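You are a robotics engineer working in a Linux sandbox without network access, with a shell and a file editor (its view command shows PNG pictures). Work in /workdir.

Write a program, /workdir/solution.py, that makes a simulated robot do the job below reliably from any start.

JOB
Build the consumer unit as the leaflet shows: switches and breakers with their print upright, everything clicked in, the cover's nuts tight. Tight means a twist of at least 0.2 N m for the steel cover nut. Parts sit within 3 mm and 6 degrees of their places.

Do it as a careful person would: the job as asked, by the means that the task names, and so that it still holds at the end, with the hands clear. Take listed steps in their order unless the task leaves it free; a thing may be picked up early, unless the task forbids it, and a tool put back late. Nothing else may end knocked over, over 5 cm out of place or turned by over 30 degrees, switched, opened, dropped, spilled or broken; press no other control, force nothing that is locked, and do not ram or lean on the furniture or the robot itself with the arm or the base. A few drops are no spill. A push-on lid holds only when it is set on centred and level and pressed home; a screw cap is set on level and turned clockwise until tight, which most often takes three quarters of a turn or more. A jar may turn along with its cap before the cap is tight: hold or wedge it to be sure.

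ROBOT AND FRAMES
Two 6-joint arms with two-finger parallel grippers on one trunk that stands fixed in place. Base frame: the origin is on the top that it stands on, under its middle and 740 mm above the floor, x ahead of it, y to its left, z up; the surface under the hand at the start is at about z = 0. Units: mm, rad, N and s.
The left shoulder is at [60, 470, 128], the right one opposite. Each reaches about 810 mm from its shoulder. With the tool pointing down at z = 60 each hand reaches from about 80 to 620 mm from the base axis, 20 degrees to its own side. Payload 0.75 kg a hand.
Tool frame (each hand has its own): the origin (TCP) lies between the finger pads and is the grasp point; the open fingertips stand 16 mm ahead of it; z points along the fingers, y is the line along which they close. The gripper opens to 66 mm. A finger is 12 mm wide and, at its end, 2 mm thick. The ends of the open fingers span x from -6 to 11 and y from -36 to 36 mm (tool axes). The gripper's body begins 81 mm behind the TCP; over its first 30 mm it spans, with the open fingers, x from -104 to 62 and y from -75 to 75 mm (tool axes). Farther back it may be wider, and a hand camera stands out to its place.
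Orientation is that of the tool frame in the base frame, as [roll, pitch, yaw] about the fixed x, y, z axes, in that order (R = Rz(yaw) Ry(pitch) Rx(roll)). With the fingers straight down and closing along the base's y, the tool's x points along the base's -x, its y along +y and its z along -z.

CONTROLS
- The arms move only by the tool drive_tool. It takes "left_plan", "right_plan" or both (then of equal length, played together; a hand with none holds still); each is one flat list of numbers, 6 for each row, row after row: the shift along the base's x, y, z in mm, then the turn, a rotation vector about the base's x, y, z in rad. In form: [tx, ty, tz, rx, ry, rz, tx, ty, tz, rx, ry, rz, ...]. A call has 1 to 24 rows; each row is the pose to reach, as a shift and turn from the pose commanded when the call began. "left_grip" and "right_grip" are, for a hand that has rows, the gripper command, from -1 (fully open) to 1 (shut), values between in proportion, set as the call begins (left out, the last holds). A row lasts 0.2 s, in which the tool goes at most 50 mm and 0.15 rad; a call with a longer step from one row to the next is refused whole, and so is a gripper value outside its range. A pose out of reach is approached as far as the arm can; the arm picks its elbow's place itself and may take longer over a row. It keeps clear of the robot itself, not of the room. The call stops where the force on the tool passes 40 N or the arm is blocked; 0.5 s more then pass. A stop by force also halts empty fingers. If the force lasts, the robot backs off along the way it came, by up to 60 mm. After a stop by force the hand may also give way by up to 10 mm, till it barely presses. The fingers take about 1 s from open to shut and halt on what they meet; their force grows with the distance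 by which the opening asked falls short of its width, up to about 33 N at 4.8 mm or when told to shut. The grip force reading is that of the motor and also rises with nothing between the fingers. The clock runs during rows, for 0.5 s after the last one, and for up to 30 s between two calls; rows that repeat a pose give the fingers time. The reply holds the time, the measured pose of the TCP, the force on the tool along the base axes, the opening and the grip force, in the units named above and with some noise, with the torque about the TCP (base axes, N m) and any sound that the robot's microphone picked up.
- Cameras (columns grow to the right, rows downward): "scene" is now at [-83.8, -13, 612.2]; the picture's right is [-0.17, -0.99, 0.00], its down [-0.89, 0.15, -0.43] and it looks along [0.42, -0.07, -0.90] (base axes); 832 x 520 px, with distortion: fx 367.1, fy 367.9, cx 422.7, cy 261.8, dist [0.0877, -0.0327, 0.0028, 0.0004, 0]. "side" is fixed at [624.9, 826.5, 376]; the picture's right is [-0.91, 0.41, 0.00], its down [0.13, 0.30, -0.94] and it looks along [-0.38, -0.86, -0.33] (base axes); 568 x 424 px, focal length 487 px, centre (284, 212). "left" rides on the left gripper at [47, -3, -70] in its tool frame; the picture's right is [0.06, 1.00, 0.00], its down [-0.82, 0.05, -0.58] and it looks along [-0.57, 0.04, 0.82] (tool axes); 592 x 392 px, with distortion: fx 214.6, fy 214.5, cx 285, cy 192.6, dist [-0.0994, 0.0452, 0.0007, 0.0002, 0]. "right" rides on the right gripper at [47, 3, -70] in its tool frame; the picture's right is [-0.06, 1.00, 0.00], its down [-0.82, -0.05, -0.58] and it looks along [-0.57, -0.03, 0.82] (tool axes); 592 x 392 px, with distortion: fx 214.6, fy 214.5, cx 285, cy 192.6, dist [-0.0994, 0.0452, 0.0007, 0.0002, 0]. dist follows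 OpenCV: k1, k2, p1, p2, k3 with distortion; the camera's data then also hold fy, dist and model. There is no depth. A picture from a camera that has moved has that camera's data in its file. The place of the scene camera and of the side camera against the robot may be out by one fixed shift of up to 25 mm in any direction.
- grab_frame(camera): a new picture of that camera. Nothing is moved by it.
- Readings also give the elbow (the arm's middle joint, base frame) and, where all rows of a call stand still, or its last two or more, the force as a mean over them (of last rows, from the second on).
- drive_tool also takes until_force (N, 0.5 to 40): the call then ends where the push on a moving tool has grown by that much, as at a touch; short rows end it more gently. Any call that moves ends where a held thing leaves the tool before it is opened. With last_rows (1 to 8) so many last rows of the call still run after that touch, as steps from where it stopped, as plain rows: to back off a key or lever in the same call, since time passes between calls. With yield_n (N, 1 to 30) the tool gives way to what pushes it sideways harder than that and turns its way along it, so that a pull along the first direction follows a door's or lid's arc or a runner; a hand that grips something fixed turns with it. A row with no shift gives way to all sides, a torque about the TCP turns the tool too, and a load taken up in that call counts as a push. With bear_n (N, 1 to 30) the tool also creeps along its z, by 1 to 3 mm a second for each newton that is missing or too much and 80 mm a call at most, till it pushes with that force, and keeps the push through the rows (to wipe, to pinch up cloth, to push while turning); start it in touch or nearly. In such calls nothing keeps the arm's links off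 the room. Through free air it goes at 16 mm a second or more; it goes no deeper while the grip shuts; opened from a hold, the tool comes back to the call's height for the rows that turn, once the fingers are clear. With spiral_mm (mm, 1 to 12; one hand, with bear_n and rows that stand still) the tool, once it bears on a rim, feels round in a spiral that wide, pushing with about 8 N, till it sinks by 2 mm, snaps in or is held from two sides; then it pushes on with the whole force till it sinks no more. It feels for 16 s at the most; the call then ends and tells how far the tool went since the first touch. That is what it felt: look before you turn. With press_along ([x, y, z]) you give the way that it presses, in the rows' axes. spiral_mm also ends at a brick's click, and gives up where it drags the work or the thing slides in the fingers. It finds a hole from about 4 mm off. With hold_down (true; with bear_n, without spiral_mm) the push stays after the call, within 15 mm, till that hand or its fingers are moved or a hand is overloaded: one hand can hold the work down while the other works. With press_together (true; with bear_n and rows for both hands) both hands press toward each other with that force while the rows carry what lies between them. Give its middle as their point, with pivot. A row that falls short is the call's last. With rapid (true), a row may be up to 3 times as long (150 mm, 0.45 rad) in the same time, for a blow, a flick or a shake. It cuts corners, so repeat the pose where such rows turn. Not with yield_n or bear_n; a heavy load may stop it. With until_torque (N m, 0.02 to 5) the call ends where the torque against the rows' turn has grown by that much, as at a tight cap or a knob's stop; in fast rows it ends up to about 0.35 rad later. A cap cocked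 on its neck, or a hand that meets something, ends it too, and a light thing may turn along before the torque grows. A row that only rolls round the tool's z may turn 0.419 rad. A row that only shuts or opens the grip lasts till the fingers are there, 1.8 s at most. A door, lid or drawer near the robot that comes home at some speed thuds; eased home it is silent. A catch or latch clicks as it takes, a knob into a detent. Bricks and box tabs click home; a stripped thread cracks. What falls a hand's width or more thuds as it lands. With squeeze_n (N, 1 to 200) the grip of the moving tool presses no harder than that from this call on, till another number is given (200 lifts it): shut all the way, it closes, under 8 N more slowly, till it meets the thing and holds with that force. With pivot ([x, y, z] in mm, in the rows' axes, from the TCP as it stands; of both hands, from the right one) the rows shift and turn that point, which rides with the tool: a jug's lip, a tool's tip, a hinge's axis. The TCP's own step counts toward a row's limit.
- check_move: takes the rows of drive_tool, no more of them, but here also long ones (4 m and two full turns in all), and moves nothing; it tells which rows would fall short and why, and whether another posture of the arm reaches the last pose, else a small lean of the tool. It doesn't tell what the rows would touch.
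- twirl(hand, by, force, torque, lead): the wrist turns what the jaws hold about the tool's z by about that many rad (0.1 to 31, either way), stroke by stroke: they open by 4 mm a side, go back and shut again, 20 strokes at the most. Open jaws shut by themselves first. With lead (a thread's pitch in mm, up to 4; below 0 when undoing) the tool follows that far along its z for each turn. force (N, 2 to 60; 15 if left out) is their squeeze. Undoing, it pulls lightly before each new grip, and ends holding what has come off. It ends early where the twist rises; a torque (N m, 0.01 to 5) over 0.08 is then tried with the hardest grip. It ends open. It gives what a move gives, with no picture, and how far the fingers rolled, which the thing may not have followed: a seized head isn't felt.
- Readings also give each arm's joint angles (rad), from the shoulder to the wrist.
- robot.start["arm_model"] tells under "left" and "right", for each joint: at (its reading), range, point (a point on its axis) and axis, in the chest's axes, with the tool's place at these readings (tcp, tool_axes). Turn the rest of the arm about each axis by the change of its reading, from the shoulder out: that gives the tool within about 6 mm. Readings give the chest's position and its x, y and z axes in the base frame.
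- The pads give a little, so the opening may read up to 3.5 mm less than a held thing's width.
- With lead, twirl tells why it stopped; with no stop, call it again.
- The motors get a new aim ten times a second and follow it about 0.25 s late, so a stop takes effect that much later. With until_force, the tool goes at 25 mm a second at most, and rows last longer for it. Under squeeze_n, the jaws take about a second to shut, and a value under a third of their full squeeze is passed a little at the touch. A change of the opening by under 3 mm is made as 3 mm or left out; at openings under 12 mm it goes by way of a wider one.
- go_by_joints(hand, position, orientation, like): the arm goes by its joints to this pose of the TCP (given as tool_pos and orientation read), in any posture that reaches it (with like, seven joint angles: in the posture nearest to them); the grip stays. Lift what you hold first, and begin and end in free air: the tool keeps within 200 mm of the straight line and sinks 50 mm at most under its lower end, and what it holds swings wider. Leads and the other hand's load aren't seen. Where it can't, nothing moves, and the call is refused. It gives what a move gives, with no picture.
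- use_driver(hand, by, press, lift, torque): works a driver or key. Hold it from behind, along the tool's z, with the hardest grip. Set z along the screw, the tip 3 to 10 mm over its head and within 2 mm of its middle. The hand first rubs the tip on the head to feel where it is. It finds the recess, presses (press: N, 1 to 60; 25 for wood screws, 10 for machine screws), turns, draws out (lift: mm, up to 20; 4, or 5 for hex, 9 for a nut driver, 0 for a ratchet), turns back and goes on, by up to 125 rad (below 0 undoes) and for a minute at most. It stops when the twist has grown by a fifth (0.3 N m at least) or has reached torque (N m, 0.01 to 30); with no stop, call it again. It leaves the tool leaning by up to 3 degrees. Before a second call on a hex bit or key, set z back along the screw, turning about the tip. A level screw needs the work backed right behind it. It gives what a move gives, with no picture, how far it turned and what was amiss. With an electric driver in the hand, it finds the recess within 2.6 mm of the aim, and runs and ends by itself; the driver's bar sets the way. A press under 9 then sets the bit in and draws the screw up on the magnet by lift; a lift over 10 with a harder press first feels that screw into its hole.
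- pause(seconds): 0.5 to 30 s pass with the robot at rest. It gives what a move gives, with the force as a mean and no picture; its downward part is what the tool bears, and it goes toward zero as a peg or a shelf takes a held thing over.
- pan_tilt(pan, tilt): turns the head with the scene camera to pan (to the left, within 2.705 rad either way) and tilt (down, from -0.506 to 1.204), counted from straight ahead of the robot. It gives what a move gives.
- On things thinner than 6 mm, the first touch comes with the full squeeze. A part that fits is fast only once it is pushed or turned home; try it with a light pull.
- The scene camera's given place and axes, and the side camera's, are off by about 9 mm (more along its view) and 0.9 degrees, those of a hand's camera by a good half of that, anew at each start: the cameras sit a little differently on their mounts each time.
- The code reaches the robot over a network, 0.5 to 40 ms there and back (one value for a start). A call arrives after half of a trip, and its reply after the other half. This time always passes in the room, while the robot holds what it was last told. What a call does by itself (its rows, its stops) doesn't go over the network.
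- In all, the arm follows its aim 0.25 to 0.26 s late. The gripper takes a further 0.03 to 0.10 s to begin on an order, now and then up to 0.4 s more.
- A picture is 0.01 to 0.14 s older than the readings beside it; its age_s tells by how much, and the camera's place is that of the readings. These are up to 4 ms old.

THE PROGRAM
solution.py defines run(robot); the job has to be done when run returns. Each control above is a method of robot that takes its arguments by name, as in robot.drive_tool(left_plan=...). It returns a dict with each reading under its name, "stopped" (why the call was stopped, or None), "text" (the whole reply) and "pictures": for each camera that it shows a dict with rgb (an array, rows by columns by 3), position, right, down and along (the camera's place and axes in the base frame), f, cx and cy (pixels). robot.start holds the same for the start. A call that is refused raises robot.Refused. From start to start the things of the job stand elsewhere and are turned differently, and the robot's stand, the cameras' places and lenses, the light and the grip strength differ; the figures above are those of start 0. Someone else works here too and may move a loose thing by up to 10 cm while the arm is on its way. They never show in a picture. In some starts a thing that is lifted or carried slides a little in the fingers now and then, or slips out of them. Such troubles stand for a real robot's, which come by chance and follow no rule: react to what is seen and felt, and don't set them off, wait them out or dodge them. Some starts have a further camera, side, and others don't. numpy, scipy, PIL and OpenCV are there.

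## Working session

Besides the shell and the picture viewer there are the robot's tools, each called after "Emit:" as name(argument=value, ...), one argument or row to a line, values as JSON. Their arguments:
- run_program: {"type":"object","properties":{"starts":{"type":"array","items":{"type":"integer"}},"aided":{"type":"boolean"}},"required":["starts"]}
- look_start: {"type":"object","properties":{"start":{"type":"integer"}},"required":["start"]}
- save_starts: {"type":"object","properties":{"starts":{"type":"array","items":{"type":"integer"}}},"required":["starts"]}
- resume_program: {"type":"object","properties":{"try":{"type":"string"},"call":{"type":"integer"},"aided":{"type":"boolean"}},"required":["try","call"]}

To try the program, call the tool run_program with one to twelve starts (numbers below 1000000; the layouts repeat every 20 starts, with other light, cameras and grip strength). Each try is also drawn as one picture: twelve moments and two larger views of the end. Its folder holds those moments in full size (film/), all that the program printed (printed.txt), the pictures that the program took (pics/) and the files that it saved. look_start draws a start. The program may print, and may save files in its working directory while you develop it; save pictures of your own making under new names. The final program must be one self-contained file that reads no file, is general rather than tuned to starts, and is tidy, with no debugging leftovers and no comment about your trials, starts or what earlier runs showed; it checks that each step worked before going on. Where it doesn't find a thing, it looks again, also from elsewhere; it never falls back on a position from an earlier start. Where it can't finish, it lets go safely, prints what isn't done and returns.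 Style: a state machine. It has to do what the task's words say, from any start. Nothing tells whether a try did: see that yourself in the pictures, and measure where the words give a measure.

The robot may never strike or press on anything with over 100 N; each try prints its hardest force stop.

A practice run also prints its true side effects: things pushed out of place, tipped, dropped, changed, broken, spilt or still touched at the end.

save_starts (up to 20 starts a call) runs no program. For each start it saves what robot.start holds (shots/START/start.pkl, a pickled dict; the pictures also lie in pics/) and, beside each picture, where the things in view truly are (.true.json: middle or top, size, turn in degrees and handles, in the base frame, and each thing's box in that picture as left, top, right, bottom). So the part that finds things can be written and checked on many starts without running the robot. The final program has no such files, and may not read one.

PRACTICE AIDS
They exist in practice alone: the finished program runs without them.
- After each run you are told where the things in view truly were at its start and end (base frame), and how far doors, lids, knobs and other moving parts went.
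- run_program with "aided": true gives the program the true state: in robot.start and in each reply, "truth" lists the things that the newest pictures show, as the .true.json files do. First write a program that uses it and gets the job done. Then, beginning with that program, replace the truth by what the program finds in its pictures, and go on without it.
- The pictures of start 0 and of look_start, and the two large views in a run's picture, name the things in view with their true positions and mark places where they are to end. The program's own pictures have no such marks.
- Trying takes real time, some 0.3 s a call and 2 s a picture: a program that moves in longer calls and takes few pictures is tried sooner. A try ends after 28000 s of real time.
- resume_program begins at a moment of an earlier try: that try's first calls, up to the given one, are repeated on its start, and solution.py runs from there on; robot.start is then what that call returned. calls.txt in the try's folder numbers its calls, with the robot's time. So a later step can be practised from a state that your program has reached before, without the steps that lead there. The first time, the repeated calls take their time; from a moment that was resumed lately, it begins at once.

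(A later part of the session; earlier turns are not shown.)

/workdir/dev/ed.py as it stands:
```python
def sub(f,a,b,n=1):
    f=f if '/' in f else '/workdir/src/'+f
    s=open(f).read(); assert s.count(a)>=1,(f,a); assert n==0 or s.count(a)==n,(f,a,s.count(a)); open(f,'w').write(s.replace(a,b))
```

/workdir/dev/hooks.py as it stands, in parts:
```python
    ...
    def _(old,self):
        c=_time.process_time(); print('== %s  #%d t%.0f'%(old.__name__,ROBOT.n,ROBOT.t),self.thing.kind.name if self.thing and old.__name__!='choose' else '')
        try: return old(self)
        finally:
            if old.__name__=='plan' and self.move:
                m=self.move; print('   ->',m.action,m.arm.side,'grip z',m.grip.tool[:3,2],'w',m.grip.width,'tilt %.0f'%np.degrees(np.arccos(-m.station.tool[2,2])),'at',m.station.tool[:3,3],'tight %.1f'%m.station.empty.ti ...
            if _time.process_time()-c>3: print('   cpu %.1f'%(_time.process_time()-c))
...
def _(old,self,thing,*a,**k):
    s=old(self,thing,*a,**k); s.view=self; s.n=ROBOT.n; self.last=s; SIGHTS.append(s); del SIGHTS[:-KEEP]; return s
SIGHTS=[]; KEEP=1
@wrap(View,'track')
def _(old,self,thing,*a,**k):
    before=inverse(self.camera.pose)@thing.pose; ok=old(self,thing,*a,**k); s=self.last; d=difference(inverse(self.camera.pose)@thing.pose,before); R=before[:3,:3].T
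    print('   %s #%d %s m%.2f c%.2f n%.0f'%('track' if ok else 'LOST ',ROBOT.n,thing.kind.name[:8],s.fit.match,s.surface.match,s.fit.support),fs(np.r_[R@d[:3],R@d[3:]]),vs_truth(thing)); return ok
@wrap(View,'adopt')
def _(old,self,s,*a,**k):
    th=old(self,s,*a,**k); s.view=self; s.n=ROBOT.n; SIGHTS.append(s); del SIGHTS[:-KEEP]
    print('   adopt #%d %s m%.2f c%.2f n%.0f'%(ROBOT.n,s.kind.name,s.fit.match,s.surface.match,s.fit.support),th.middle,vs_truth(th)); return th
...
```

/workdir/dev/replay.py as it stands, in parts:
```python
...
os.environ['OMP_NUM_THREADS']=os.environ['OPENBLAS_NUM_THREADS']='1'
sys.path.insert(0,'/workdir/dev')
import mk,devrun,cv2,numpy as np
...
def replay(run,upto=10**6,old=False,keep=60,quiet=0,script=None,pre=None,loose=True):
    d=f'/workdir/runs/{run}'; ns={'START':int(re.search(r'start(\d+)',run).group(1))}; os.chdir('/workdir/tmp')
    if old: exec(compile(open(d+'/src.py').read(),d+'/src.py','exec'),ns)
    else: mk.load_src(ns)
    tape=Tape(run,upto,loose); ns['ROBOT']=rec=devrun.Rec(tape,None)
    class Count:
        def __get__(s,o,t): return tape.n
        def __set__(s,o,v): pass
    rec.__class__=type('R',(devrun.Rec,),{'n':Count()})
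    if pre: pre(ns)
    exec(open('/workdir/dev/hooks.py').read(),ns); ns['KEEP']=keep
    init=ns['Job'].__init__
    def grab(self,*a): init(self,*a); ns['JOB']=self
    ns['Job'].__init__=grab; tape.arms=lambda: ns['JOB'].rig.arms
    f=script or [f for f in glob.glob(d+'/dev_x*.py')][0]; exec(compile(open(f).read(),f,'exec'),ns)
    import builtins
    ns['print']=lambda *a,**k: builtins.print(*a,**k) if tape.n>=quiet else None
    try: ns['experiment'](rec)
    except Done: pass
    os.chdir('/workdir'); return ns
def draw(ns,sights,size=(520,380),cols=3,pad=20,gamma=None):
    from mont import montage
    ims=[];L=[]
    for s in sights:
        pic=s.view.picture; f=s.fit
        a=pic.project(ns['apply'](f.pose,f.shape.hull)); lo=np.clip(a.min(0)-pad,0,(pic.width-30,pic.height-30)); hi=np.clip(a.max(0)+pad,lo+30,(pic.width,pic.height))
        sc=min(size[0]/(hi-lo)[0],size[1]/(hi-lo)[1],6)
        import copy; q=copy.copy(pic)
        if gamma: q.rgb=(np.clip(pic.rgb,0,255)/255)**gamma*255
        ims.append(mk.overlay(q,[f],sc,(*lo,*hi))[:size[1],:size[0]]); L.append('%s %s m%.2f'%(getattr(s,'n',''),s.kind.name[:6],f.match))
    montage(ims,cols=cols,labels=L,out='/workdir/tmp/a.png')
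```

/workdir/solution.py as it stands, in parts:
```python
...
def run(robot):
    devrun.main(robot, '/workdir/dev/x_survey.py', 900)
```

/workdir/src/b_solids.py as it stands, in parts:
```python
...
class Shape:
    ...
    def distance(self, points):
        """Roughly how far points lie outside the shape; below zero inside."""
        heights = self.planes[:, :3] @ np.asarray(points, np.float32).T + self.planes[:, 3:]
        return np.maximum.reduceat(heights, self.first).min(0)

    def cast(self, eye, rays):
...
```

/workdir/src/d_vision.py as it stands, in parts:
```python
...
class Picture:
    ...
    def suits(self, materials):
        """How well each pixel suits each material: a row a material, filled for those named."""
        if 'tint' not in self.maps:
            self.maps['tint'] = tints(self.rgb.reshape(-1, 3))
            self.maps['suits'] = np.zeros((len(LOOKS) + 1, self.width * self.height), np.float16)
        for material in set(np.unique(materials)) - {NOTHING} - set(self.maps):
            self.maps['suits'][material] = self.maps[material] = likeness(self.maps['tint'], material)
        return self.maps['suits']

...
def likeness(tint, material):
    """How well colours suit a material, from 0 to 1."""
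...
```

Emit:
run_program(
  starts=[1,2,3,6,8,10,12,15,17,19],
  aided=true,
)

```text
start 1: the program ran to its end; ended at 112 s after 43 calls; force stops 0; side effects: none; picture: runs/012_start1/film.png
truly, at the start (base frame, mm): consumer unit base middle [409.0, -60.0, 52.0], turned -91.0 degrees; orange busbar middle [255.0, -33.0, 16.0], turned -35.0 degrees; white front cover middle [328.0, -436.0, 43.0], turned -135.0 degrees; cable grommet middle [578.0, 180.0, 20.0], turned -42.0 degrees; cable grommet middle [242.0, 238.0, 20.0], turned -144.0 degrees; blue neutral bar middle [196.0, 66.0, 13.0], turned 156.0 degrees; green earth bar middle [202.0, -194.0, 15.0], turned -107.0 degrees; red main switch middle [565.0, 261.0, 27.0], turned 90.0 degrees; black trip switch middle [288.0, 385.0, 25.0], turned 89.0 degrees; yellow breaker middle [363.0, 231.0, 46.0], turned -91.0 degrees; yellow breaker middle [362.0, 131.0, 46.0], turned -91.0 degrees; blue breaker middle [365.0, 331.0, 46.0], turned -91.0 degrees; blue breaker middle [362.0, 181.0, 46.0], turned -91.0 degrees; green breaker middle [364.0, 281.0, 46.0], turned -91.0 degrees; green breaker middle [487.0, 184.0, 46.0], turned -91.0 degrees; grey blanking module middle [406.0, -245.0, 42.0], turned -91.0 degrees
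truly, at the end (base frame, mm): consumer unit base middle [409.0, -60.0, 52.0], turned -91.0 degrees; orange busbar middle [255.0, -33.0, 16.0], turned -35.0 degrees; white front cover middle [328.0, -436.0, 43.0], turned -135.0 degrees; cable grommet middle [578.0, 180.0, 20.0], turned -42.0 degrees; cable grommet middle [242.0, 238.0, 20.0], turned -144.0 degrees; blue neutral bar middle [196.0, 66.0, 13.0], turned 156.0 degrees; green earth bar middle [202.0, -194.0, 15.0], turned -107.0 degrees; red main switch middle [565.0, 261.0, 27.0], turned 90.0 degrees; black trip switch middle [288.0, 385.0, 25.0], turned 89.0 degrees; yellow breaker middle [363.0, 231.0, 46.0], turned -91.0 degrees; yellow breaker middle [362.0, 131.0, 46.0], turned -91.0 degrees; blue breaker middle [365.0, 331.0, 46.0], turned -91.0 degrees; blue breaker middle [362.0, 181.0, 46.0], turned -91.0 degrees; green breaker middle [364.0, 281.0, 46.0], turned -91.0 degrees; green breaker middle [487.0, 184.0, 46.0], turned -91.0 degrees; grey blanking module middle [406.0, -245.0, 42.0], turned -91.0 degrees

start 2: the simulator could not run this start; take another

start 3: the program ran to its end; ended at 91 s after 43 calls; force stops 0; side effects: none; picture: runs/012_start3/film.png
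truly, at the start (base frame, mm): consumer unit base middle [419.0, -64.0, 52.0], turned -91.0 degrees; orange busbar middle [215.0, -228.0, 16.0], turned 39.0 degrees; white front cover middle [410.0, -366.0, 43.0], turned 95.0 degrees; cable grommet middle [542.0, 242.0, 20.0], turned 4.0 degrees; cable grommet middle [306.0, 355.0, 20.0], turned 89.0 degrees; blue neutral bar middle [207.0, -30.0, 14.0], turned 30.0 degrees; green earth bar middle [230.0, 73.0, 15.0], turned 166.0 degrees; red main switch middle [205.0, 229.0, 25.0], turned 177.0 degrees; black trip switch middle [240.0, 326.0, 27.0], turned -174.0 degrees; yellow breaker middle [372.0, 227.0, 46.0], turned -91.0 degrees; yellow breaker middle [371.0, 127.0, 46.0], turned -91.0 degrees; blue breaker middle [374.0, 327.0, 46.0], turned -91.0 degrees; blue breaker middle [372.0, 177.0, 46.0], turned -91.0 degrees; green breaker middle [373.0, 277.0, 46.0], turned -91.0 degrees; green breaker middle [497.0, 180.0, 46.0], turned -91.0 degrees; grey blanking module middle [220.0, -108.0, 18.0], turned 175.0 degrees
truly, at the end (base frame, mm): consumer unit base middle [419.0, -64.0, 52.0], turned -91.0 degrees; orange busbar middle [215.0, -228.0, 16.0], turned 39.0 degrees; white front cover middle [410.0, -366.0, 43.0], turned 95.0 degrees; cable grommet middle [542.0, 242.0, 20.0], turned 4.0 degrees; cable grommet middle [306.0, 355.0, 20.0], turned 89.0 degrees; blue neutral bar middle [207.0, -30.0, 14.0], turned 30.0 degrees; green earth bar middle [230.0, 73.0, 15.0], turned 166.0 degrees; red main switch middle [205.0, 229.0, 25.0], turned 177.0 degrees; black trip switch middle [240.0, 326.0, 27.0], turned -174.0 degrees; yellow breaker middle [372.0, 227.0, 46.0], turned -91.0 degrees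; yellow breaker middle [371.0, 127.0, 46.0], turned -91.0 degrees; blue breaker middle [374.0, 327.0, 46.0], turned -91.0 degrees; blue breaker middle [372.0, 177.0, 46.0], turned -91.0 degrees; green breaker middle [373.0, 277.0, 46.0], turned -91.0 degrees; green breaker middle [497.0, 180.0, 46.0], turned -91.0 degrees; grey blanking module middle [220.0, -108.0, 18.0], turned 175.0 degrees

start 6: the program ran to its end; ended at 111 s after 43 calls; force stops 0; side effects: none; picture: runs/012_start6/film.png
truly, at the start (base frame, mm): consumer unit base middle [405.0, -58.0, 52.0], turned -90.0 degrees; orange busbar middle [271.0, -196.0, 16.0], turned -93.0 degrees; white front cover middle [407.0, -418.0, 43.0], turned 177.0 degrees; cable grommet middle [218.0, 288.0, 20.0], turned 21.0 degrees; cable grommet middle [480.0, 326.0, 20.0], turned 77.0 degrees; blue neutral bar middle [203.0, -74.0, 15.0], turned 91.0 degrees; green earth bar middle [195.0, 67.0, 14.0], turned 5.0 degrees; red main switch middle [177.0, 142.0, 23.0], turned 180.0 degrees; black trip switch middle [483.0, 385.0, 25.0], turned 87.0 degrees; yellow breaker middle [358.0, 233.0, 46.0], turned -90.0 degrees; yellow breaker middle [357.0, 133.0, 46.0], turned -90.0 degrees; blue breaker middle [359.0, 333.0, 46.0], turned -90.0 degrees; blue breaker middle [357.0, 183.0, 46.0], turned -90.0 degrees; green breaker middle [358.0, 283.0, 46.0], turned -90.0 degrees; green breaker middle [482.0, 187.0, 46.0], turned -90.0 degrees; grey blanking module middle [390.0, -273.0, 18.0], turned 21.0 degrees
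truly, at the end (base frame, mm): consumer unit base middle [405.0, -58.0, 52.0], turned -90.0 degrees; orange busbar middle [271.0, -196.0, 16.0], turned -93.0 degrees; white front cover middle [407.0, -418.0, 43.0], turned 177.0 degrees; cable grommet middle [218.0, 288.0, 20.0], turned 21.0 degrees; cable grommet middle [480.0, 326.0, 20.0], turned 77.0 degrees; blue neutral bar middle [203.0, -74.0, 15.0], turned 91.0 degrees; green earth bar middle [195.0, 67.0, 14.0], turned 5.0 degrees; red main switch middle [177.0, 142.0, 23.0], turned 180.0 degrees; black trip switch middle [483.0, 385.0, 25.0], turned 87.0 degrees; yellow breaker middle [358.0, 233.0, 46.0], turned -90.0 degrees; yellow breaker middle [357.0, 133.0, 46.0], turned -90.0 degrees; blue breaker middle [359.0, 333.0, 46.0], turned -90.0 degrees; blue breaker middle [357.0, 183.0, 46.0], turned -90.0 degrees; green breaker middle [358.0, 283.0, 46.0], turned -90.0 degrees; green breaker middle [482.0, 187.0, 46.0], turned -90.0 degrees; grey blanking module middle [390.0, -273.0, 18.0], turned 21.0 degrees

start 8: the program ran to its end; ended at 124 s after 45 calls; force stops 0; side effects: none; picture: runs/012_start8/film.png
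truly, at the start (base frame, mm): consumer unit base middle [402.0, -28.0, 52.0], turned -92.0 degrees; orange busbar middle [203.0, -25.0, 16.0], turned 71.0 degrees; white front cover middle [336.0, -395.0, 43.0], turned 12.0 degrees; cable grommet middle [566.0, 355.0, 20.0], turned 63.0 degrees; cable grommet middle [183.0, 357.0, 14.0], turned 95.0 degrees; blue neutral bar middle [236.0, 143.0, 15.0], turned 68.0 degrees; green earth bar middle [295.0, -30.0, 15.0], turned -92.0 degrees; red main switch middle [471.0, 347.0, 27.0], turned 99.0 degrees; black trip switch middle [487.0, 274.0, 46.0], turned -92.0 degrees; yellow breaker middle [362.0, 263.0, 46.0], turned -92.0 degrees; yellow breaker middle [358.0, 163.0, 46.0], turned -92.0 degrees; blue breaker middle [365.0, 363.0, 46.0], turned -92.0 degrees; blue breaker middle [360.0, 213.0, 46.0], turned -92.0 degrees; green breaker middle [363.0, 313.0, 46.0], turned -92.0 degrees; green breaker middle [485.0, 214.0, 46.0], turned -92.0 degrees; grey blanking module middle [395.0, -213.0, 42.0], turned -92.0 degrees
truly, at the end (base frame, mm): consumer unit base middle [402.0, -28.0, 52.0], turned -92.0 degrees; orange busbar middle [203.0, -25.0, 16.0], turned 71.0 degrees; white front cover middle [336.0, -395.0, 43.0], turned 12.0 degrees; cable grommet middle [566.0, 355.0, 20.0], turned 63.0 degrees; cable grommet middle [183.0, 357.0, 14.0], turned 95.0 degrees; blue neutral bar middle [236.0, 143.0, 15.0], turned 68.0 degrees; green earth bar middle [295.0, -30.0, 15.0], turned -92.0 degrees; red main switch middle [471.0, 347.0, 27.0], turned 99.0 degrees; black trip switch middle [487.0, 274.0, 46.0], turned -92.0 degrees; yellow breaker middle [362.0, 263.0, 46.0], turned -92.0 degrees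; yellow breaker middle [358.0, 163.0, 46.0], turned -92.0 degrees; blue breaker middle [365.0, 363.0, 46.0], turned -92.0 degrees; blue breaker middle [360.0, 213.0, 46.0], turned -92.0 degrees; green breaker middle [363.0, 313.0, 46.0], turned -92.0 degrees; green breaker middle [485.0, 214.0, 46.0], turned -92.0 degrees; grey blanking module middle [395.0, -213.0, 42.0], turned -92.0 degrees

start 10: the simulator could not run this start; take another

start 12: the program ran to its end; ended at 104 s after 44 calls; force stops 0; side effects: none; picture: runs/012_start12/film.png
truly, at the start (base frame, mm): consumer unit base middle [417.0, 63.0, 52.0], turned -91.0 degrees; orange busbar middle [200.0, -28.0, 15.0], turned 178.0 degrees; white front cover middle [335.0, -340.0, 42.0], turned 165.0 degrees; cable grommet middle [294.0, 17.0, 20.0], turned -95.0 degrees; cable grommet middle [580.0, 324.0, 20.0], turned 99.0 degrees; blue neutral bar middle [200.0, 42.0, 13.0], turned -21.0 degrees; green earth bar middle [473.0, 253.0, 15.0], turned 130.0 degrees; red main switch middle [479.0, 356.0, 27.0], turned -125.0 degrees; black trip switch middle [233.0, 240.0, 27.0], turned -177.0 degrees; yellow breaker middle [372.0, 354.0, 46.0], turned -91.0 degrees; yellow breaker middle [370.0, 254.0, 46.0], turned -91.0 degrees; blue breaker middle [373.0, 454.0, 46.0], turned -91.0 degrees; blue breaker middle [371.0, 304.0, 46.0], turned -91.0 degrees; green breaker middle [373.0, 404.0, 46.0], turned -91.0 degrees; green breaker middle [496.0, 307.0, 46.0], turned -91.0 degrees; grey blanking module middle [198.0, 108.0, 15.0], turned 179.0 degrees
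truly, at the end (base frame, mm): consumer unit base middle [417.0, 63.0, 52.0], turned -91.0 degrees; orange busbar middle [200.0, -28.0, 15.0], turned 178.0 degrees; white front cover middle [335.0, -340.0, 42.0], turned 165.0 degrees; cable grommet middle [294.0, 17.0, 20.0], turned -95.0 degrees; cable grommet middle [580.0, 324.0, 20.0], turned 99.0 degrees; blue neutral bar middle [200.0, 42.0, 13.0], turned -21.0 degrees; green earth bar middle [473.0, 253.0, 15.0], turned 130.0 degrees; red main switch middle [479.0, 356.0, 27.0], turned -125.0 degrees; black trip switch middle [233.0, 240.0, 27.0], turned -177.0 degrees; yellow breaker middle [372.0, 354.0, 46.0], turned -91.0 degrees; yellow breaker middle [370.0, 254.0, 46.0], turned -91.0 degrees; blue breaker middle [373.0, 454.0, 46.0], turned -91.0 degrees; blue breaker middle [371.0, 304.0, 46.0], turned -91.0 degrees; green breaker middle [373.0, 404.0, 46.0], turned -91.0 degrees; green breaker middle [496.0, 307.0, 46.0], turned -91.0 degrees; grey blanking module middle [198.0, 108.0, 15.0], turned 179.0 degrees

start 15: the program did not end by itself; ended at 68 s after 37 calls; force stops 0; side effects: none; picture: runs/012_start15/film.png
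truly, at the start (base frame, mm): consumer unit base middle [406.0, -87.0, 52.0], turned -88.0 degrees; orange busbar middle [301.0, -61.0, 16.0], turned 87.0 degrees; white front cover middle [413.0, -494.0, 43.0], turned -167.0 degrees; cable grommet middle [156.0, -98.0, 11.0], turned 19.0 degrees; cable grommet middle [242.0, 299.0, 20.0], turned -85.0 degrees; blue neutral bar middle [216.0, -12.0, 15.0], turned -16.0 degrees; green earth bar middle [199.0, 159.0, 15.0], turned -32.0 degrees; red main switch middle [512.0, 283.0, 27.0], turned -50.0 degrees; black trip switch middle [204.0, 83.0, 27.0], turned 160.0 degrees; yellow breaker middle [344.0, 200.0, 46.0], turned -88.0 degrees; yellow breaker middle [348.0, 100.0, 46.0], turned -88.0 degrees; blue breaker middle [340.0, 300.0, 46.0], turned -88.0 degrees; blue breaker middle [346.0, 150.0, 46.0], turned -88.0 degrees; green breaker middle [342.0, 250.0, 46.0], turned -88.0 degrees; green breaker middle [471.0, 160.0, 46.0], turned -88.0 degrees; grey blanking module middle [193.0, -242.0, 16.0], turned -178.0 degrees
truly, at the end (base frame, mm): consumer unit base middle [406.0, -87.0, 52.0], turned -88.0 degrees; orange busbar middle [301.0, -61.0, 16.0], turned 87.0 degrees; white front cover middle [413.0, -494.0, 43.0], turned -167.0 degrees; cable grommet middle [156.0, -98.0, 11.0], turned 19.0 degrees; cable grommet middle [242.0, 299.0, 20.0], turned -85.0 degrees; blue neutral bar middle [216.0, -12.0, 15.0], turned -16.0 degrees; green earth bar middle [199.0, 159.0, 15.0], turned -32.0 degrees; red main switch middle [512.0, 283.0, 27.0], turned -50.0 degrees; black trip switch middle [204.0, 83.0, 27.0], turned 160.0 degrees; yellow breaker middle [344.0, 200.0, 46.0], turned -88.0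 degrees; yellow breaker middle [348.0, 100.0, 46.0], turned -88.0 degrees; blue breaker middle [340.0, 300.0, 46.0], turned -88.0 degrees; blue breaker middle [346.0, 150.0, 46.0], turned -88.0 degrees; green breaker middle [342.0, 250.0, 46.0], turned -88.0 degrees; green breaker middle [471.0, 160.0, 46.0], turned -88.0 degrees; grey blanking module middle [193.0, -242.0, 16.0], turned -178.0 degrees

start 17: the simulator could not run this start; take another

start 19: the program ran to its end; ended at 115 s after 45 calls; force stops 0; side effects: none; picture: runs/012_start19/film.png
truly, at the start (base frame, mm): consumer unit base middle [416.0, -66.0, 52.0], turned -90.0 degrees; orange busbar middle [243.0, 133.0, 16.0], turned -97.0 degrees; white front cover middle [431.0, -414.0, 43.0], turned 179.0 degrees; cable grommet middle [302.0, 39.0, 20.0], turned 84.0 degrees; cable grommet middle [566.0, 338.0, 20.0], turned 59.0 degrees; blue neutral bar middle [218.0, -90.0, 15.0], turned 108.0 degrees; green earth bar middle [232.0, 12.0, 15.0], turned -113.0 degrees; red main switch middle [285.0, 364.0, 27.0], turned 87.0 degrees; black trip switch middle [199.0, 243.0, 25.0], turned 180.0 degrees; yellow breaker middle [367.0, 224.0, 46.0], turned -90.0 degrees; yellow breaker middle [366.0, 124.0, 46.0], turned -90.0 degrees; blue breaker middle [367.0, 324.0, 46.0], turned -90.0 degrees; blue breaker middle [367.0, 174.0, 46.0], turned -90.0 degrees; green breaker middle [367.0, 274.0, 46.0], turned -90.0 degrees; green breaker middle [492.0, 179.0, 46.0], turned -90.0 degrees; grey blanking module middle [377.0, -272.0, 18.0], turned -123.0 degrees
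truly, at the end (base frame, mm): consumer unit base middle [416.0, -66.0, 52.0], turned -90.0 degrees; orange busbar middle [243.0, 133.0, 16.0], turned -97.0 degrees; white front cover middle [431.0, -414.0, 43.0], turned 179.0 degrees; cable grommet middle [302.0, 39.0, 20.0], turned 84.0 degrees; cable grommet middle [566.0, 338.0, 20.0], turned 59.0 degrees; blue neutral bar middle [218.0, -90.0, 15.0], turned 108.0 degrees; green earth bar middle [232.0, 12.0, 15.0], turned -113.0 degrees; red main switch middle [285.0, 364.0, 27.0], turned 87.0 degrees; black trip switch middle [199.0, 243.0, 25.0], turned 180.0 degrees; yellow breaker middle [367.0, 224.0, 46.0], turned -90.0 degrees; yellow breaker middle [366.0, 124.0, 46.0], turned -90.0 degrees; blue breaker middle [367.0, 324.0, 46.0], turned -90.0 degrees; blue breaker middle [367.0, 174.0, 46.0], turned -90.0 degrees; green breaker middle [367.0, 274.0, 46.0], turned -90.0 degrees; green breaker middle [492.0, 179.0, 46.0], turned -90.0 degrees; grey blanking module middle [377.0, -272.0, 18.0], turned -123.0 degrees
```

```bash
cd /workdir; for d in runs/012_*; do echo $d; grep -E "missing|SETBACK|!!|END|Error|errors|#[0-9] base|#1[01] base" $d/out.txt | cut -c1-220 | sed 's/lag.*errors/errors/'; done
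```

```text
runs/012_start1
   adopt #4 base m0.92 c0.96 n500 [393.6 -70.1  51.5] err[-15.4 -10.1  -0.5] tilt 0/0
   track #6 base m0.91 c0.96 n527 [-16.3 7.8 -3.9|-1.5 1.4 -2.4] err[ 2.3 -2.5 -0.5] tilt 0/0
   track #9 base m0.92 c0.95 n511 [-9.0 0.4 6.0|-0.4 1.8 -1.3] err[ 2.0 -2.8 -0.5] tilt 0/0
missing {'busbar': 1}
left errors [-19.8   0.9  -4.1  21.8 -32.7 -60.4   0.0   0.4  -0.5   3.3  -6.5   0.0] gains [0.98, 1.0
right errors [ -3.9  -5.2  20.2 -16.2  14.3 -29.6   0.0  -2.9   1.1   0.6  -5.7   0.0] gains [0.97, 1
END cpu 68
runs/012_start10
   adopt #4 base m0.91 c0.93 n500 [418.6  29.2  51.5] err[  5.6 -20.8  -0.5] tilt 0/0
   track #6 base m0.91 c0.95 n494 [-28.5 -10.1 -3.9|-2.0 1.4 1.0] err[ 7.1 -4.2 -0.5] tilt 0/0
   track #9 base m0.93 c0.95 n560 [-1.2 -14.7 0.1|-2.8 0.5 1.4] err[ 9.3 -4.3 -0.5] tilt 0/0
runs/012_start12
   adopt #4 base m0.92 c0.94 n501 [412.9  86.1  51.5] err[-4.1 23.1 -0.5] tilt 0/0
   track #6 base m0.91 c0.91 n491 [23.3 10.6 -0.2|1.2 0.5 0.6] err[-1.5 -0.2 -0.5] tilt 0/0
   track #9 base m0.91 c0.95 n516 [-9.1 3.4 4.6|-0.3 1.8 -2.0] err[-1.4  0.2 -0.5] tilt 0/0
missing {'nut': 2}
left errors [ 10.6   0.5  -3.5 -30.7  23.8  21.3   0.0  -0.1  -0.5   5.1  -1.1   0.0] gains [0.92, 1.
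right errors [ -0.5  -0.7   3.6 -12.1  23.1 -39.1   0.0  -0.2   0.3  -0.0   0.5   0.0] gains [0.91, 1.0, 
END cpu 72
runs/012_start15
   adopt #4 base m0.92 c0.95 n497 [419.3 -90.9  51.5] err[13.3 -3.9 -0.5] tilt 0/0
   track #6 base m0.93 c0.96 n479 [0.4 -15.0 -0.4|3.1 1.5 -3.9] err[ 1.4 -3.7 -0.5] tilt 0/0
   track #9 base m0.90 c0.95 n527 [-7.5 2.9 4.2|-0.6 1.4 -3.4] err[ 1.2 -2.5 -0.5] tilt 0/0
runs/012_start17
   adopt #4 base m0.89 c0.94 n492 [445.8   6.2  51.5] err[23.8 -2.8 -0.5] tilt 0/0
   track #6 base m0.90 c0.95 n546 [-2.4 -30.8 3.2|-2.8 -1.0 0.7] err[12.7  5.8 -0.5] tilt 0/0
   track #9 base m0.92 c0.96 n568 [8.3 -16.3 -0.9|-1.9 -0.2 -1.3] err[ 8.1  1.4 -0.5] tilt 0/0
missing {'nut': 2}
left errors [ -7.8  -1.4  -1.6  35.1 -14.1   4.2   0.0   0.6  -0.2   0.3  -2.6   0.0] gains [0.95, 1
right errors [  1.8   0.2   2.5 -11.9 -22.0 -17.5   0.0  -0.2   0.1   0.1  -3.6   0.0] gains [0.95, 
END cpu 81
runs/012_start19
   adopt #4 base m0.92 c0.94 n505 [401.5 -63.2  51.5] err[-14.5   2.8  -0.5] tilt 0/0
   track #6 base m0.92 c0.96 n494 [4.3 13.8 1.6|0.4 0.2 -1.7] err[-1.6 -1.4 -0.5] tilt 0/0
   track #9 base m0.92 c0.94 n510 [3.5 -1.5 -1.8|-1.8 -0.5 -1.4] err[ 2.5  1.0 -0.5] tilt 0/0
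missing {}
left errors [ 11.9  -1.0   1.7 -11.8  -1.6  -8.8   0.0   0.0  -0.3  -2.4  -7.6   0.0] gains [0.96, 1.0
right errors [  3.5  -0.0   2.1 -11.8 -27.7 -20.8   0.0   0.1   0.2  -0.2  -1.0   0.0] gains [0.9, 1.0, 
END cpu 66
runs/012_start2
   adopt #4 base m0.92 c0.94 n500 [429.3 -55.3  51.5] err[20.3 -2.3 -0.5] tilt 0/0
   track #6 base m0.91 c0.94 n552 [-6.3 -11.3 -2.7|1.3 2.1 2.2] err[ 2.5 -6.7 -0.5] tilt 0/0
   track #9 base m0.90 c0.93 n512 [16.4 -5.3 -11.1|-1.7 -4.5 3.8] err[11.8 -0.1 -0.5] tilt 0/0
runs/012_start3
   adopt #4 base m0.91 c0.96 n499 [416.4 -69.4  51.5] err[-2.6 -5.4 -0.5] tilt 0/0
   track #6 base m0.91 c0.95 n507 [-10.7 -2.5 -2.0|-3.4 -0.6 1.9] err[ 8.9  3.9 -0.5] tilt 0/0
   track #9 base m0.88 c0.95 n488 [-1.8 -6.9 4.5|-0.8 1.5 -3.1] err[ 3.2  0.1 -0.5] tilt 0/0
missing {'nut': 1}
left errors [-17.9  -1.4  -5.4  37.9 -20.7  29.4   0.0   1.0  -0.5  -0.1  -7.6   0.0] gains [0.92, 1.0, 
right errors [ -2.7   0.8   4.9 -17.1   3.0 -35.2   0.0  -0.0   0.3   0.5  -2.0   0.0] gains [0.93, 
END cpu 70
runs/012_start6
   adopt #4 base m0.95 c0.97 n513 [401.1 -77.0  51.5] err[ -3.9 -19.0  -0.5] tilt 0/0
   track #6 base m0.92 c0.96 n509 [-24.2 -0.1 -3.5|-1.8 0.7 0.6] err[ 2.8 -2.7 -0.5] tilt 0/0
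   track #9 base m0.91 c0.95 n553 [-10.5 -6.9 6.0|-1.4 2.2 -0.2] err[ 3.2 -3.5 -0.5] tilt 0/0
missing {'grommet': -1, 'nut': 2}
left errors [-13.2  -3.5   1.5  18.5 -20.1   6.0   0.0  -0.0  -0.3   1.5 -12.8   0.0] gains [0.95, 1.0
right errors [  6.0   1.4   2.5 -44.4   8.3  22.5   0.0  -0.3   0.1  -0.0   0.9   0.0] gains [0.98, 1.0,
END cpu 69
runs/012_start8
   adopt #4 base m0.92 c0.95 n503 [400.7 -28.4  51.5] err[-1.3 -0.4 -0.5] tilt 0/0
   track #6 base m0.89 c0.95 n521 [-7.0 -8.7 -5.0|-3.7 0.1 0.7] err[ 9.8  3.9 -0.5] tilt 0/0
   track #9 base m0.88 c0.94 n514 [20.6 -14.9 -6.9|-2.6 -2.5 1.1] err[10.2  1.7 -0.4] tilt 0/0
missing {}
left errors [ -6.0   3.7 -11.6  42.6 -29.6  -0.2   0.0   0.4  -0.9   2.3 -11.3   0.0] gains [0.92, 1
right errors [  5.6   1.6  -4.7  -8.8 -56.1  14.7   0.0   0.7  -0.5   0.2  -4.5   0.0] gains [0.9, 1.0
END cpu 75
```

```bash
cd /workdir; for d in runs/011* runs/012_*; do echo $d $(stat -c %y $d/src.py | cut -c12-19) $(stat -c %y $d/out.txt | cut -c12-19) $(stat -c %y $d/film.png 2>/dev/null| cut -c12-19) $(tail -1 $d/out.txt | cut -c1-80) $(ls $d | tr '\n' ' '); done; dmesg 2>/dev/null | tail -5; cat /sys/fs/cgroup/memory.events /sys/fs/cgroup/memory.peak /sys/fs/cgroup/cpu.max 2>/dev/null; nproc; ps aux --sort=-rss | head -5; cat runs/012_start15/watchdog.txt; cat runs/012_start2/printed.txt
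```

```text
runs/011_start0 18:30:18 18:34:06 00:00:00 END cpu 22 calls.txt dev_hooks.py dev_x_survey.py film film.png out.txt pics printed.txt replies.pkl scene.pkl solution.py src.py
runs/012_start1 18:39:25 18:53:10 00:00:00 END cpu 68 calls.txt dev_hooks.py dev_x_survey.py film film.png out.txt pics printed.txt replies.pkl scene.pkl solution.py src.py
runs/012_start10 18:39:27 18:44:29 == inspect #30 t60 neutral bar dev_hooks.py dev_x_survey.py out.txt pics printed.txt replies.pkl solution.py src.py
runs/012_start12 18:39:29 18:53:10 00:00:00 END cpu 72 calls.txt dev_hooks.py dev_x_survey.py film film.png out.txt pics printed.txt replies.pkl scene.pkl solution.py src.py
runs/012_start15 18:39:04 18:42:06 00:00:00 == inspect #36 t62 blanking module calls.txt dev_hooks.py dev_x_survey.py film film.png out.txt pics printed.txt replies.pkl solution.py src.py
runs/012_start17 18:38:58 18:51:23 END cpu 81 dev_hooks.py dev_x_survey.py out.txt pics printed.txt replies.pkl scene.pkl solution.py src.py
runs/012_start19 18:39:32 18:53:35 00:00:00 END cpu 66 calls.txt dev_hooks.py dev_x_survey.py film film.png out.txt pics printed.txt replies.pkl scene.pkl solution.py src.py
runs/012_start2 18:39:51 18:44:29 == inspect #20 t52 green breaker dev_hooks.py dev_x_survey.py out.txt pics printed.txt replies.pkl solution.py src.py
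runs/012_start3 18:39:55 18:52:51 00:00:00 END cpu 70 calls.txt dev_hooks.py dev_x_survey.py film film.png out.txt pics printed.txt replies.pkl scene.pkl solution.py src.py
runs/012_start6 18:39:00 18:52:35 00:00:00 END cpu 69 calls.txt dev_hooks.py dev_x_survey.py film film.png out.txt pics printed.txt replies.pkl scene.pkl solution.py src.py
runs/012_start8 18:39:04 18:53:36 00:00:00 END cpu 75 calls.txt dev_hooks.py dev_x_survey.py film film.png out.txt pics printed.txt replies.pkl scene.pkl solution.py src.py
2
USER       PID %CPU %MEM    VSZ   RSS TTY      STAT START   TIME COMMAND
root         1  0.3  0.3  65988 13600 ?        S<Ll 08:47   2:08 /process_api --firecracker-init --addr 0.0.0.0:2024 --max-ws-buffer-size 32768 --block-local-connections --log-vsock-port 5002 --control-vsock-port 5001 --listen-vsock-port 2024 --tcp-readiness-only --auth-required
agent     7281  0.0  0.1   7112  4216 ?        R    18:55   0:00 ps aux --sort=-rss
agent      447  0.0  0.0   6068  3484 ?        Ss   08:47   0:00 bash /dev/fd/3cat: runs/012_start15/watchdog.txt: No such file or directory
```

```bash
cd /workdir; python3 - <<'E'
import sys; sys.path.insert(0,'/workdir/dev')
from ed import sub
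sub('dev/hooks.py',"s.view=self; s.n=ROBOT.n; self.last=s; SIGHTS.append(s); del SIGHTS[:-KEEP]; return s","keep(self,s); return s")
sub('dev/hooks.py',"s.view=self; s.n=ROBOT.n; SIGHTS.append(s); del SIGHTS[:-KEEP]","keep(self,s)")
sub('dev/hooks.py',"s=self.last;","s=SIGHTS[-1];")
sub('dev/hooks.py',"SIGHTS=[]; KEEP=1\n","""SIGHTS=[]; KEEP=1
def keep(view,s):
    s.n=ROBOT.n; SIGHTS.append(s); del SIGHTS[:-KEEP]
    if KEEP>1:
        import copy; s.picture=copy.copy(view.picture); s.picture.maps={}
""")
sub('dev/replay.py','pic=s.view.picture','pic=s.picture')
sub('d_vision.py','''            self.maps['suits'][material] = self.maps[material] = likeness(self.maps['tint'], material)
''','''            self.maps['suits'][material], self.maps[material] = likeness(self.maps['tint'], material), True
''')
sub('b_solids.py','''        heights = self.planes[:, :3] @ np.asarray(points, np.float32).T + self.planes[:, 3:]
        return np.maximum.reduceat(heights, self.first).min(0)
''','''        return functools.reduce(np.minimum, ((planes[:, :3] @ points.T + planes[:, 3:]).max(0)
                                             for planes in np.split(self.planes, self.first[1:])))
''')
E
timeout 300 python3 tmp/mem.py 012_start8 | tail -7; cat > tmp/prof.py <<'E'
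import sys,cProfile,pstats; sys.path.insert(0,'/workdir/dev')
from replay import *
cProfile.run("replay(sys.argv[1],quiet=100000,keep=1)",'/tmp/p'); pstats.Stats('/tmp/p').strip_dirs().sort_stats('tottime').print_stats(22)
pstats.Stats('/tmp/p').strip_dirs().sort_stats('cumtime').print_stats(r'[a-j]0?_.*py',30)
E
timeout 300 python3 tmp/prof.py 012_start8 | grep -E "^ +[0-9]" | cut -c1-120
```

```text
Guesses __init__ (181, 181)
Guesses __init__ (183, 201)
Guesses __init__ (196, 205)
Guesses __init__ (195, 209)
Guesses __init__ (200, 213)
View take_stock (209, 216)
(196, 216) 33.210648628
         4707693 function calls (4651814 primitive calls) in 19.091 seconds
      243    3.259    0.013    6.723    0.028 d_vision.py:191(search)
    13374    2.079    0.000    2.079    0.000 d_vision.py:80(project)
   178108    1.879    0.000    1.879    0.000 {method 'reduce' of 'numpy.ufunc' objects}
      156    1.578    0.010    2.803    0.018 f_view.py:124(by_colour)
       88    1.164    0.013    2.108    0.024 f_view.py:133(by_edges)
     4175    0.819    0.000    1.197    0.000 b_solids.py:124(cast)
     5845    0.439    0.000    0.768    0.000 d_vision.py:45(index)
     4006    0.431    0.000    0.486    0.000 d_vision.py:105(likeness)
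     2340    0.343    0.000    1.801    0.001 b_solids.py:144(cast)
     3564    0.294    0.000    0.314    0.000 b_solids.py:79(strewn)
      729    0.245    0.000    2.102    0.003 d_vision.py:123(__init__)
       17    0.241    0.014    1.043    0.061 b_solids.py:78(__init__)
      713    0.229    0.000    0.964    0.001 d_vision.py:68(edges)
    35098    0.223    0.000    0.223    0.000 _methods.py:98(_clip)
    45010    0.211    0.000    0.222    0.000 a_geometry.py:70(apply)
    55713    0.199    0.000    0.734    0.000 _linalg.py:2623(norm)
     1143    0.186    0.000    0.186    0.000 f_view.py:139(<genexpr>)
     1925    0.183    0.000    0.183    0.000 {remap}
      111    0.171    0.002    0.171    0.002 {GaussianBlur}
     1458    0.170    0.000    0.170    0.000 d_vision.py:99(tints)
    40573    0.153    0.000    0.153    0.000 {method 'astype' of 'numpy.ndarray' objects}
       20    0.152    0.008    0.152    0.008 {imread}
         4707693 function calls (4651814 primitive calls) in 19.091 seconds
       55    0.015    0.000   12.374    0.225 f_view.py:234(find)
        1    0.000    0.000    9.756    9.756 j_job.py:37(prepare)
      213    0.007    0.000    9.550    0.045 f_view.py:69(__init__)
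        1    0.001    0.001    9.405    9.405 f_view.py:284(take_stock)
      243    0.025    0.000    9.353    0.038 d_vision.py:226(__init__)
       17    0.001    0.000    6.812    0.401 j_job.py:89(inspect)
      243    3.259    0.013    6.723    0.028 d_vision.py:191(search)
       17    0.001    0.000    4.281    0.252 f_view.py:277(find_again)
       34    0.078    0.002    3.816    0.112 f_view.py:88(__init__)
       59    0.001    0.000    3.553    0.060 f_view.py:185(sight)
       88    0.012    0.000    3.547    0.040 f_view.py:146(rescore)
      156    1.578    0.010    2.803    0.018 f_view.py:124(by_colour)
       42    0.000    0.000    2.373    0.056 f_view.py:198(track)
       88    1.164    0.013    2.108    0.024 f_view.py:133(by_edges)
      729    0.245    0.000    2.102    0.003 d_vision.py:123(__init__)
    13374    2.079    0.000    2.079    0.000 d_vision.py:80(project)
     2340    0.343    0.000    1.801    0.001 b_solids.py:144(cast)
     4175    0.819    0.000    1.197    0.000 b_solids.py:124(cast)
        1    0.000    0.000    1.091    1.091 j_job.py:49(calibrate)
       17    0.241    0.014    1.043    0.061 b_solids.py:78(__init__)
      713    0.229    0.000    0.964    0.001 d_vision.py:68(edges)
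     5845    0.439    0.000    0.768    0.000 d_vision.py:45(index)
       19    0.001    0.000    0.756    0.040 i_arm.py:240(look)
      441    0.058    0.000    0.589    0.001 d_vision.py:288(__init__)
     4006    0.431    0.000    0.486    0.000 d_vision.py:105(likeness)
       19    0.005    0.000    0.471    0.025 i_arm.py:209(aim_at)
      486    0.028    0.000    0.453    0.001 d_vision.py:171(candidates)
      862    0.001    0.000    0.427    0.000 f_view.py:245(<genexpr>)
      916    0.018    0.000    0.426    0.000 f_view.py:153(take)
        2    0.000    0.000    0.419    0.209 d_vision.py:303(find_fingers)
```

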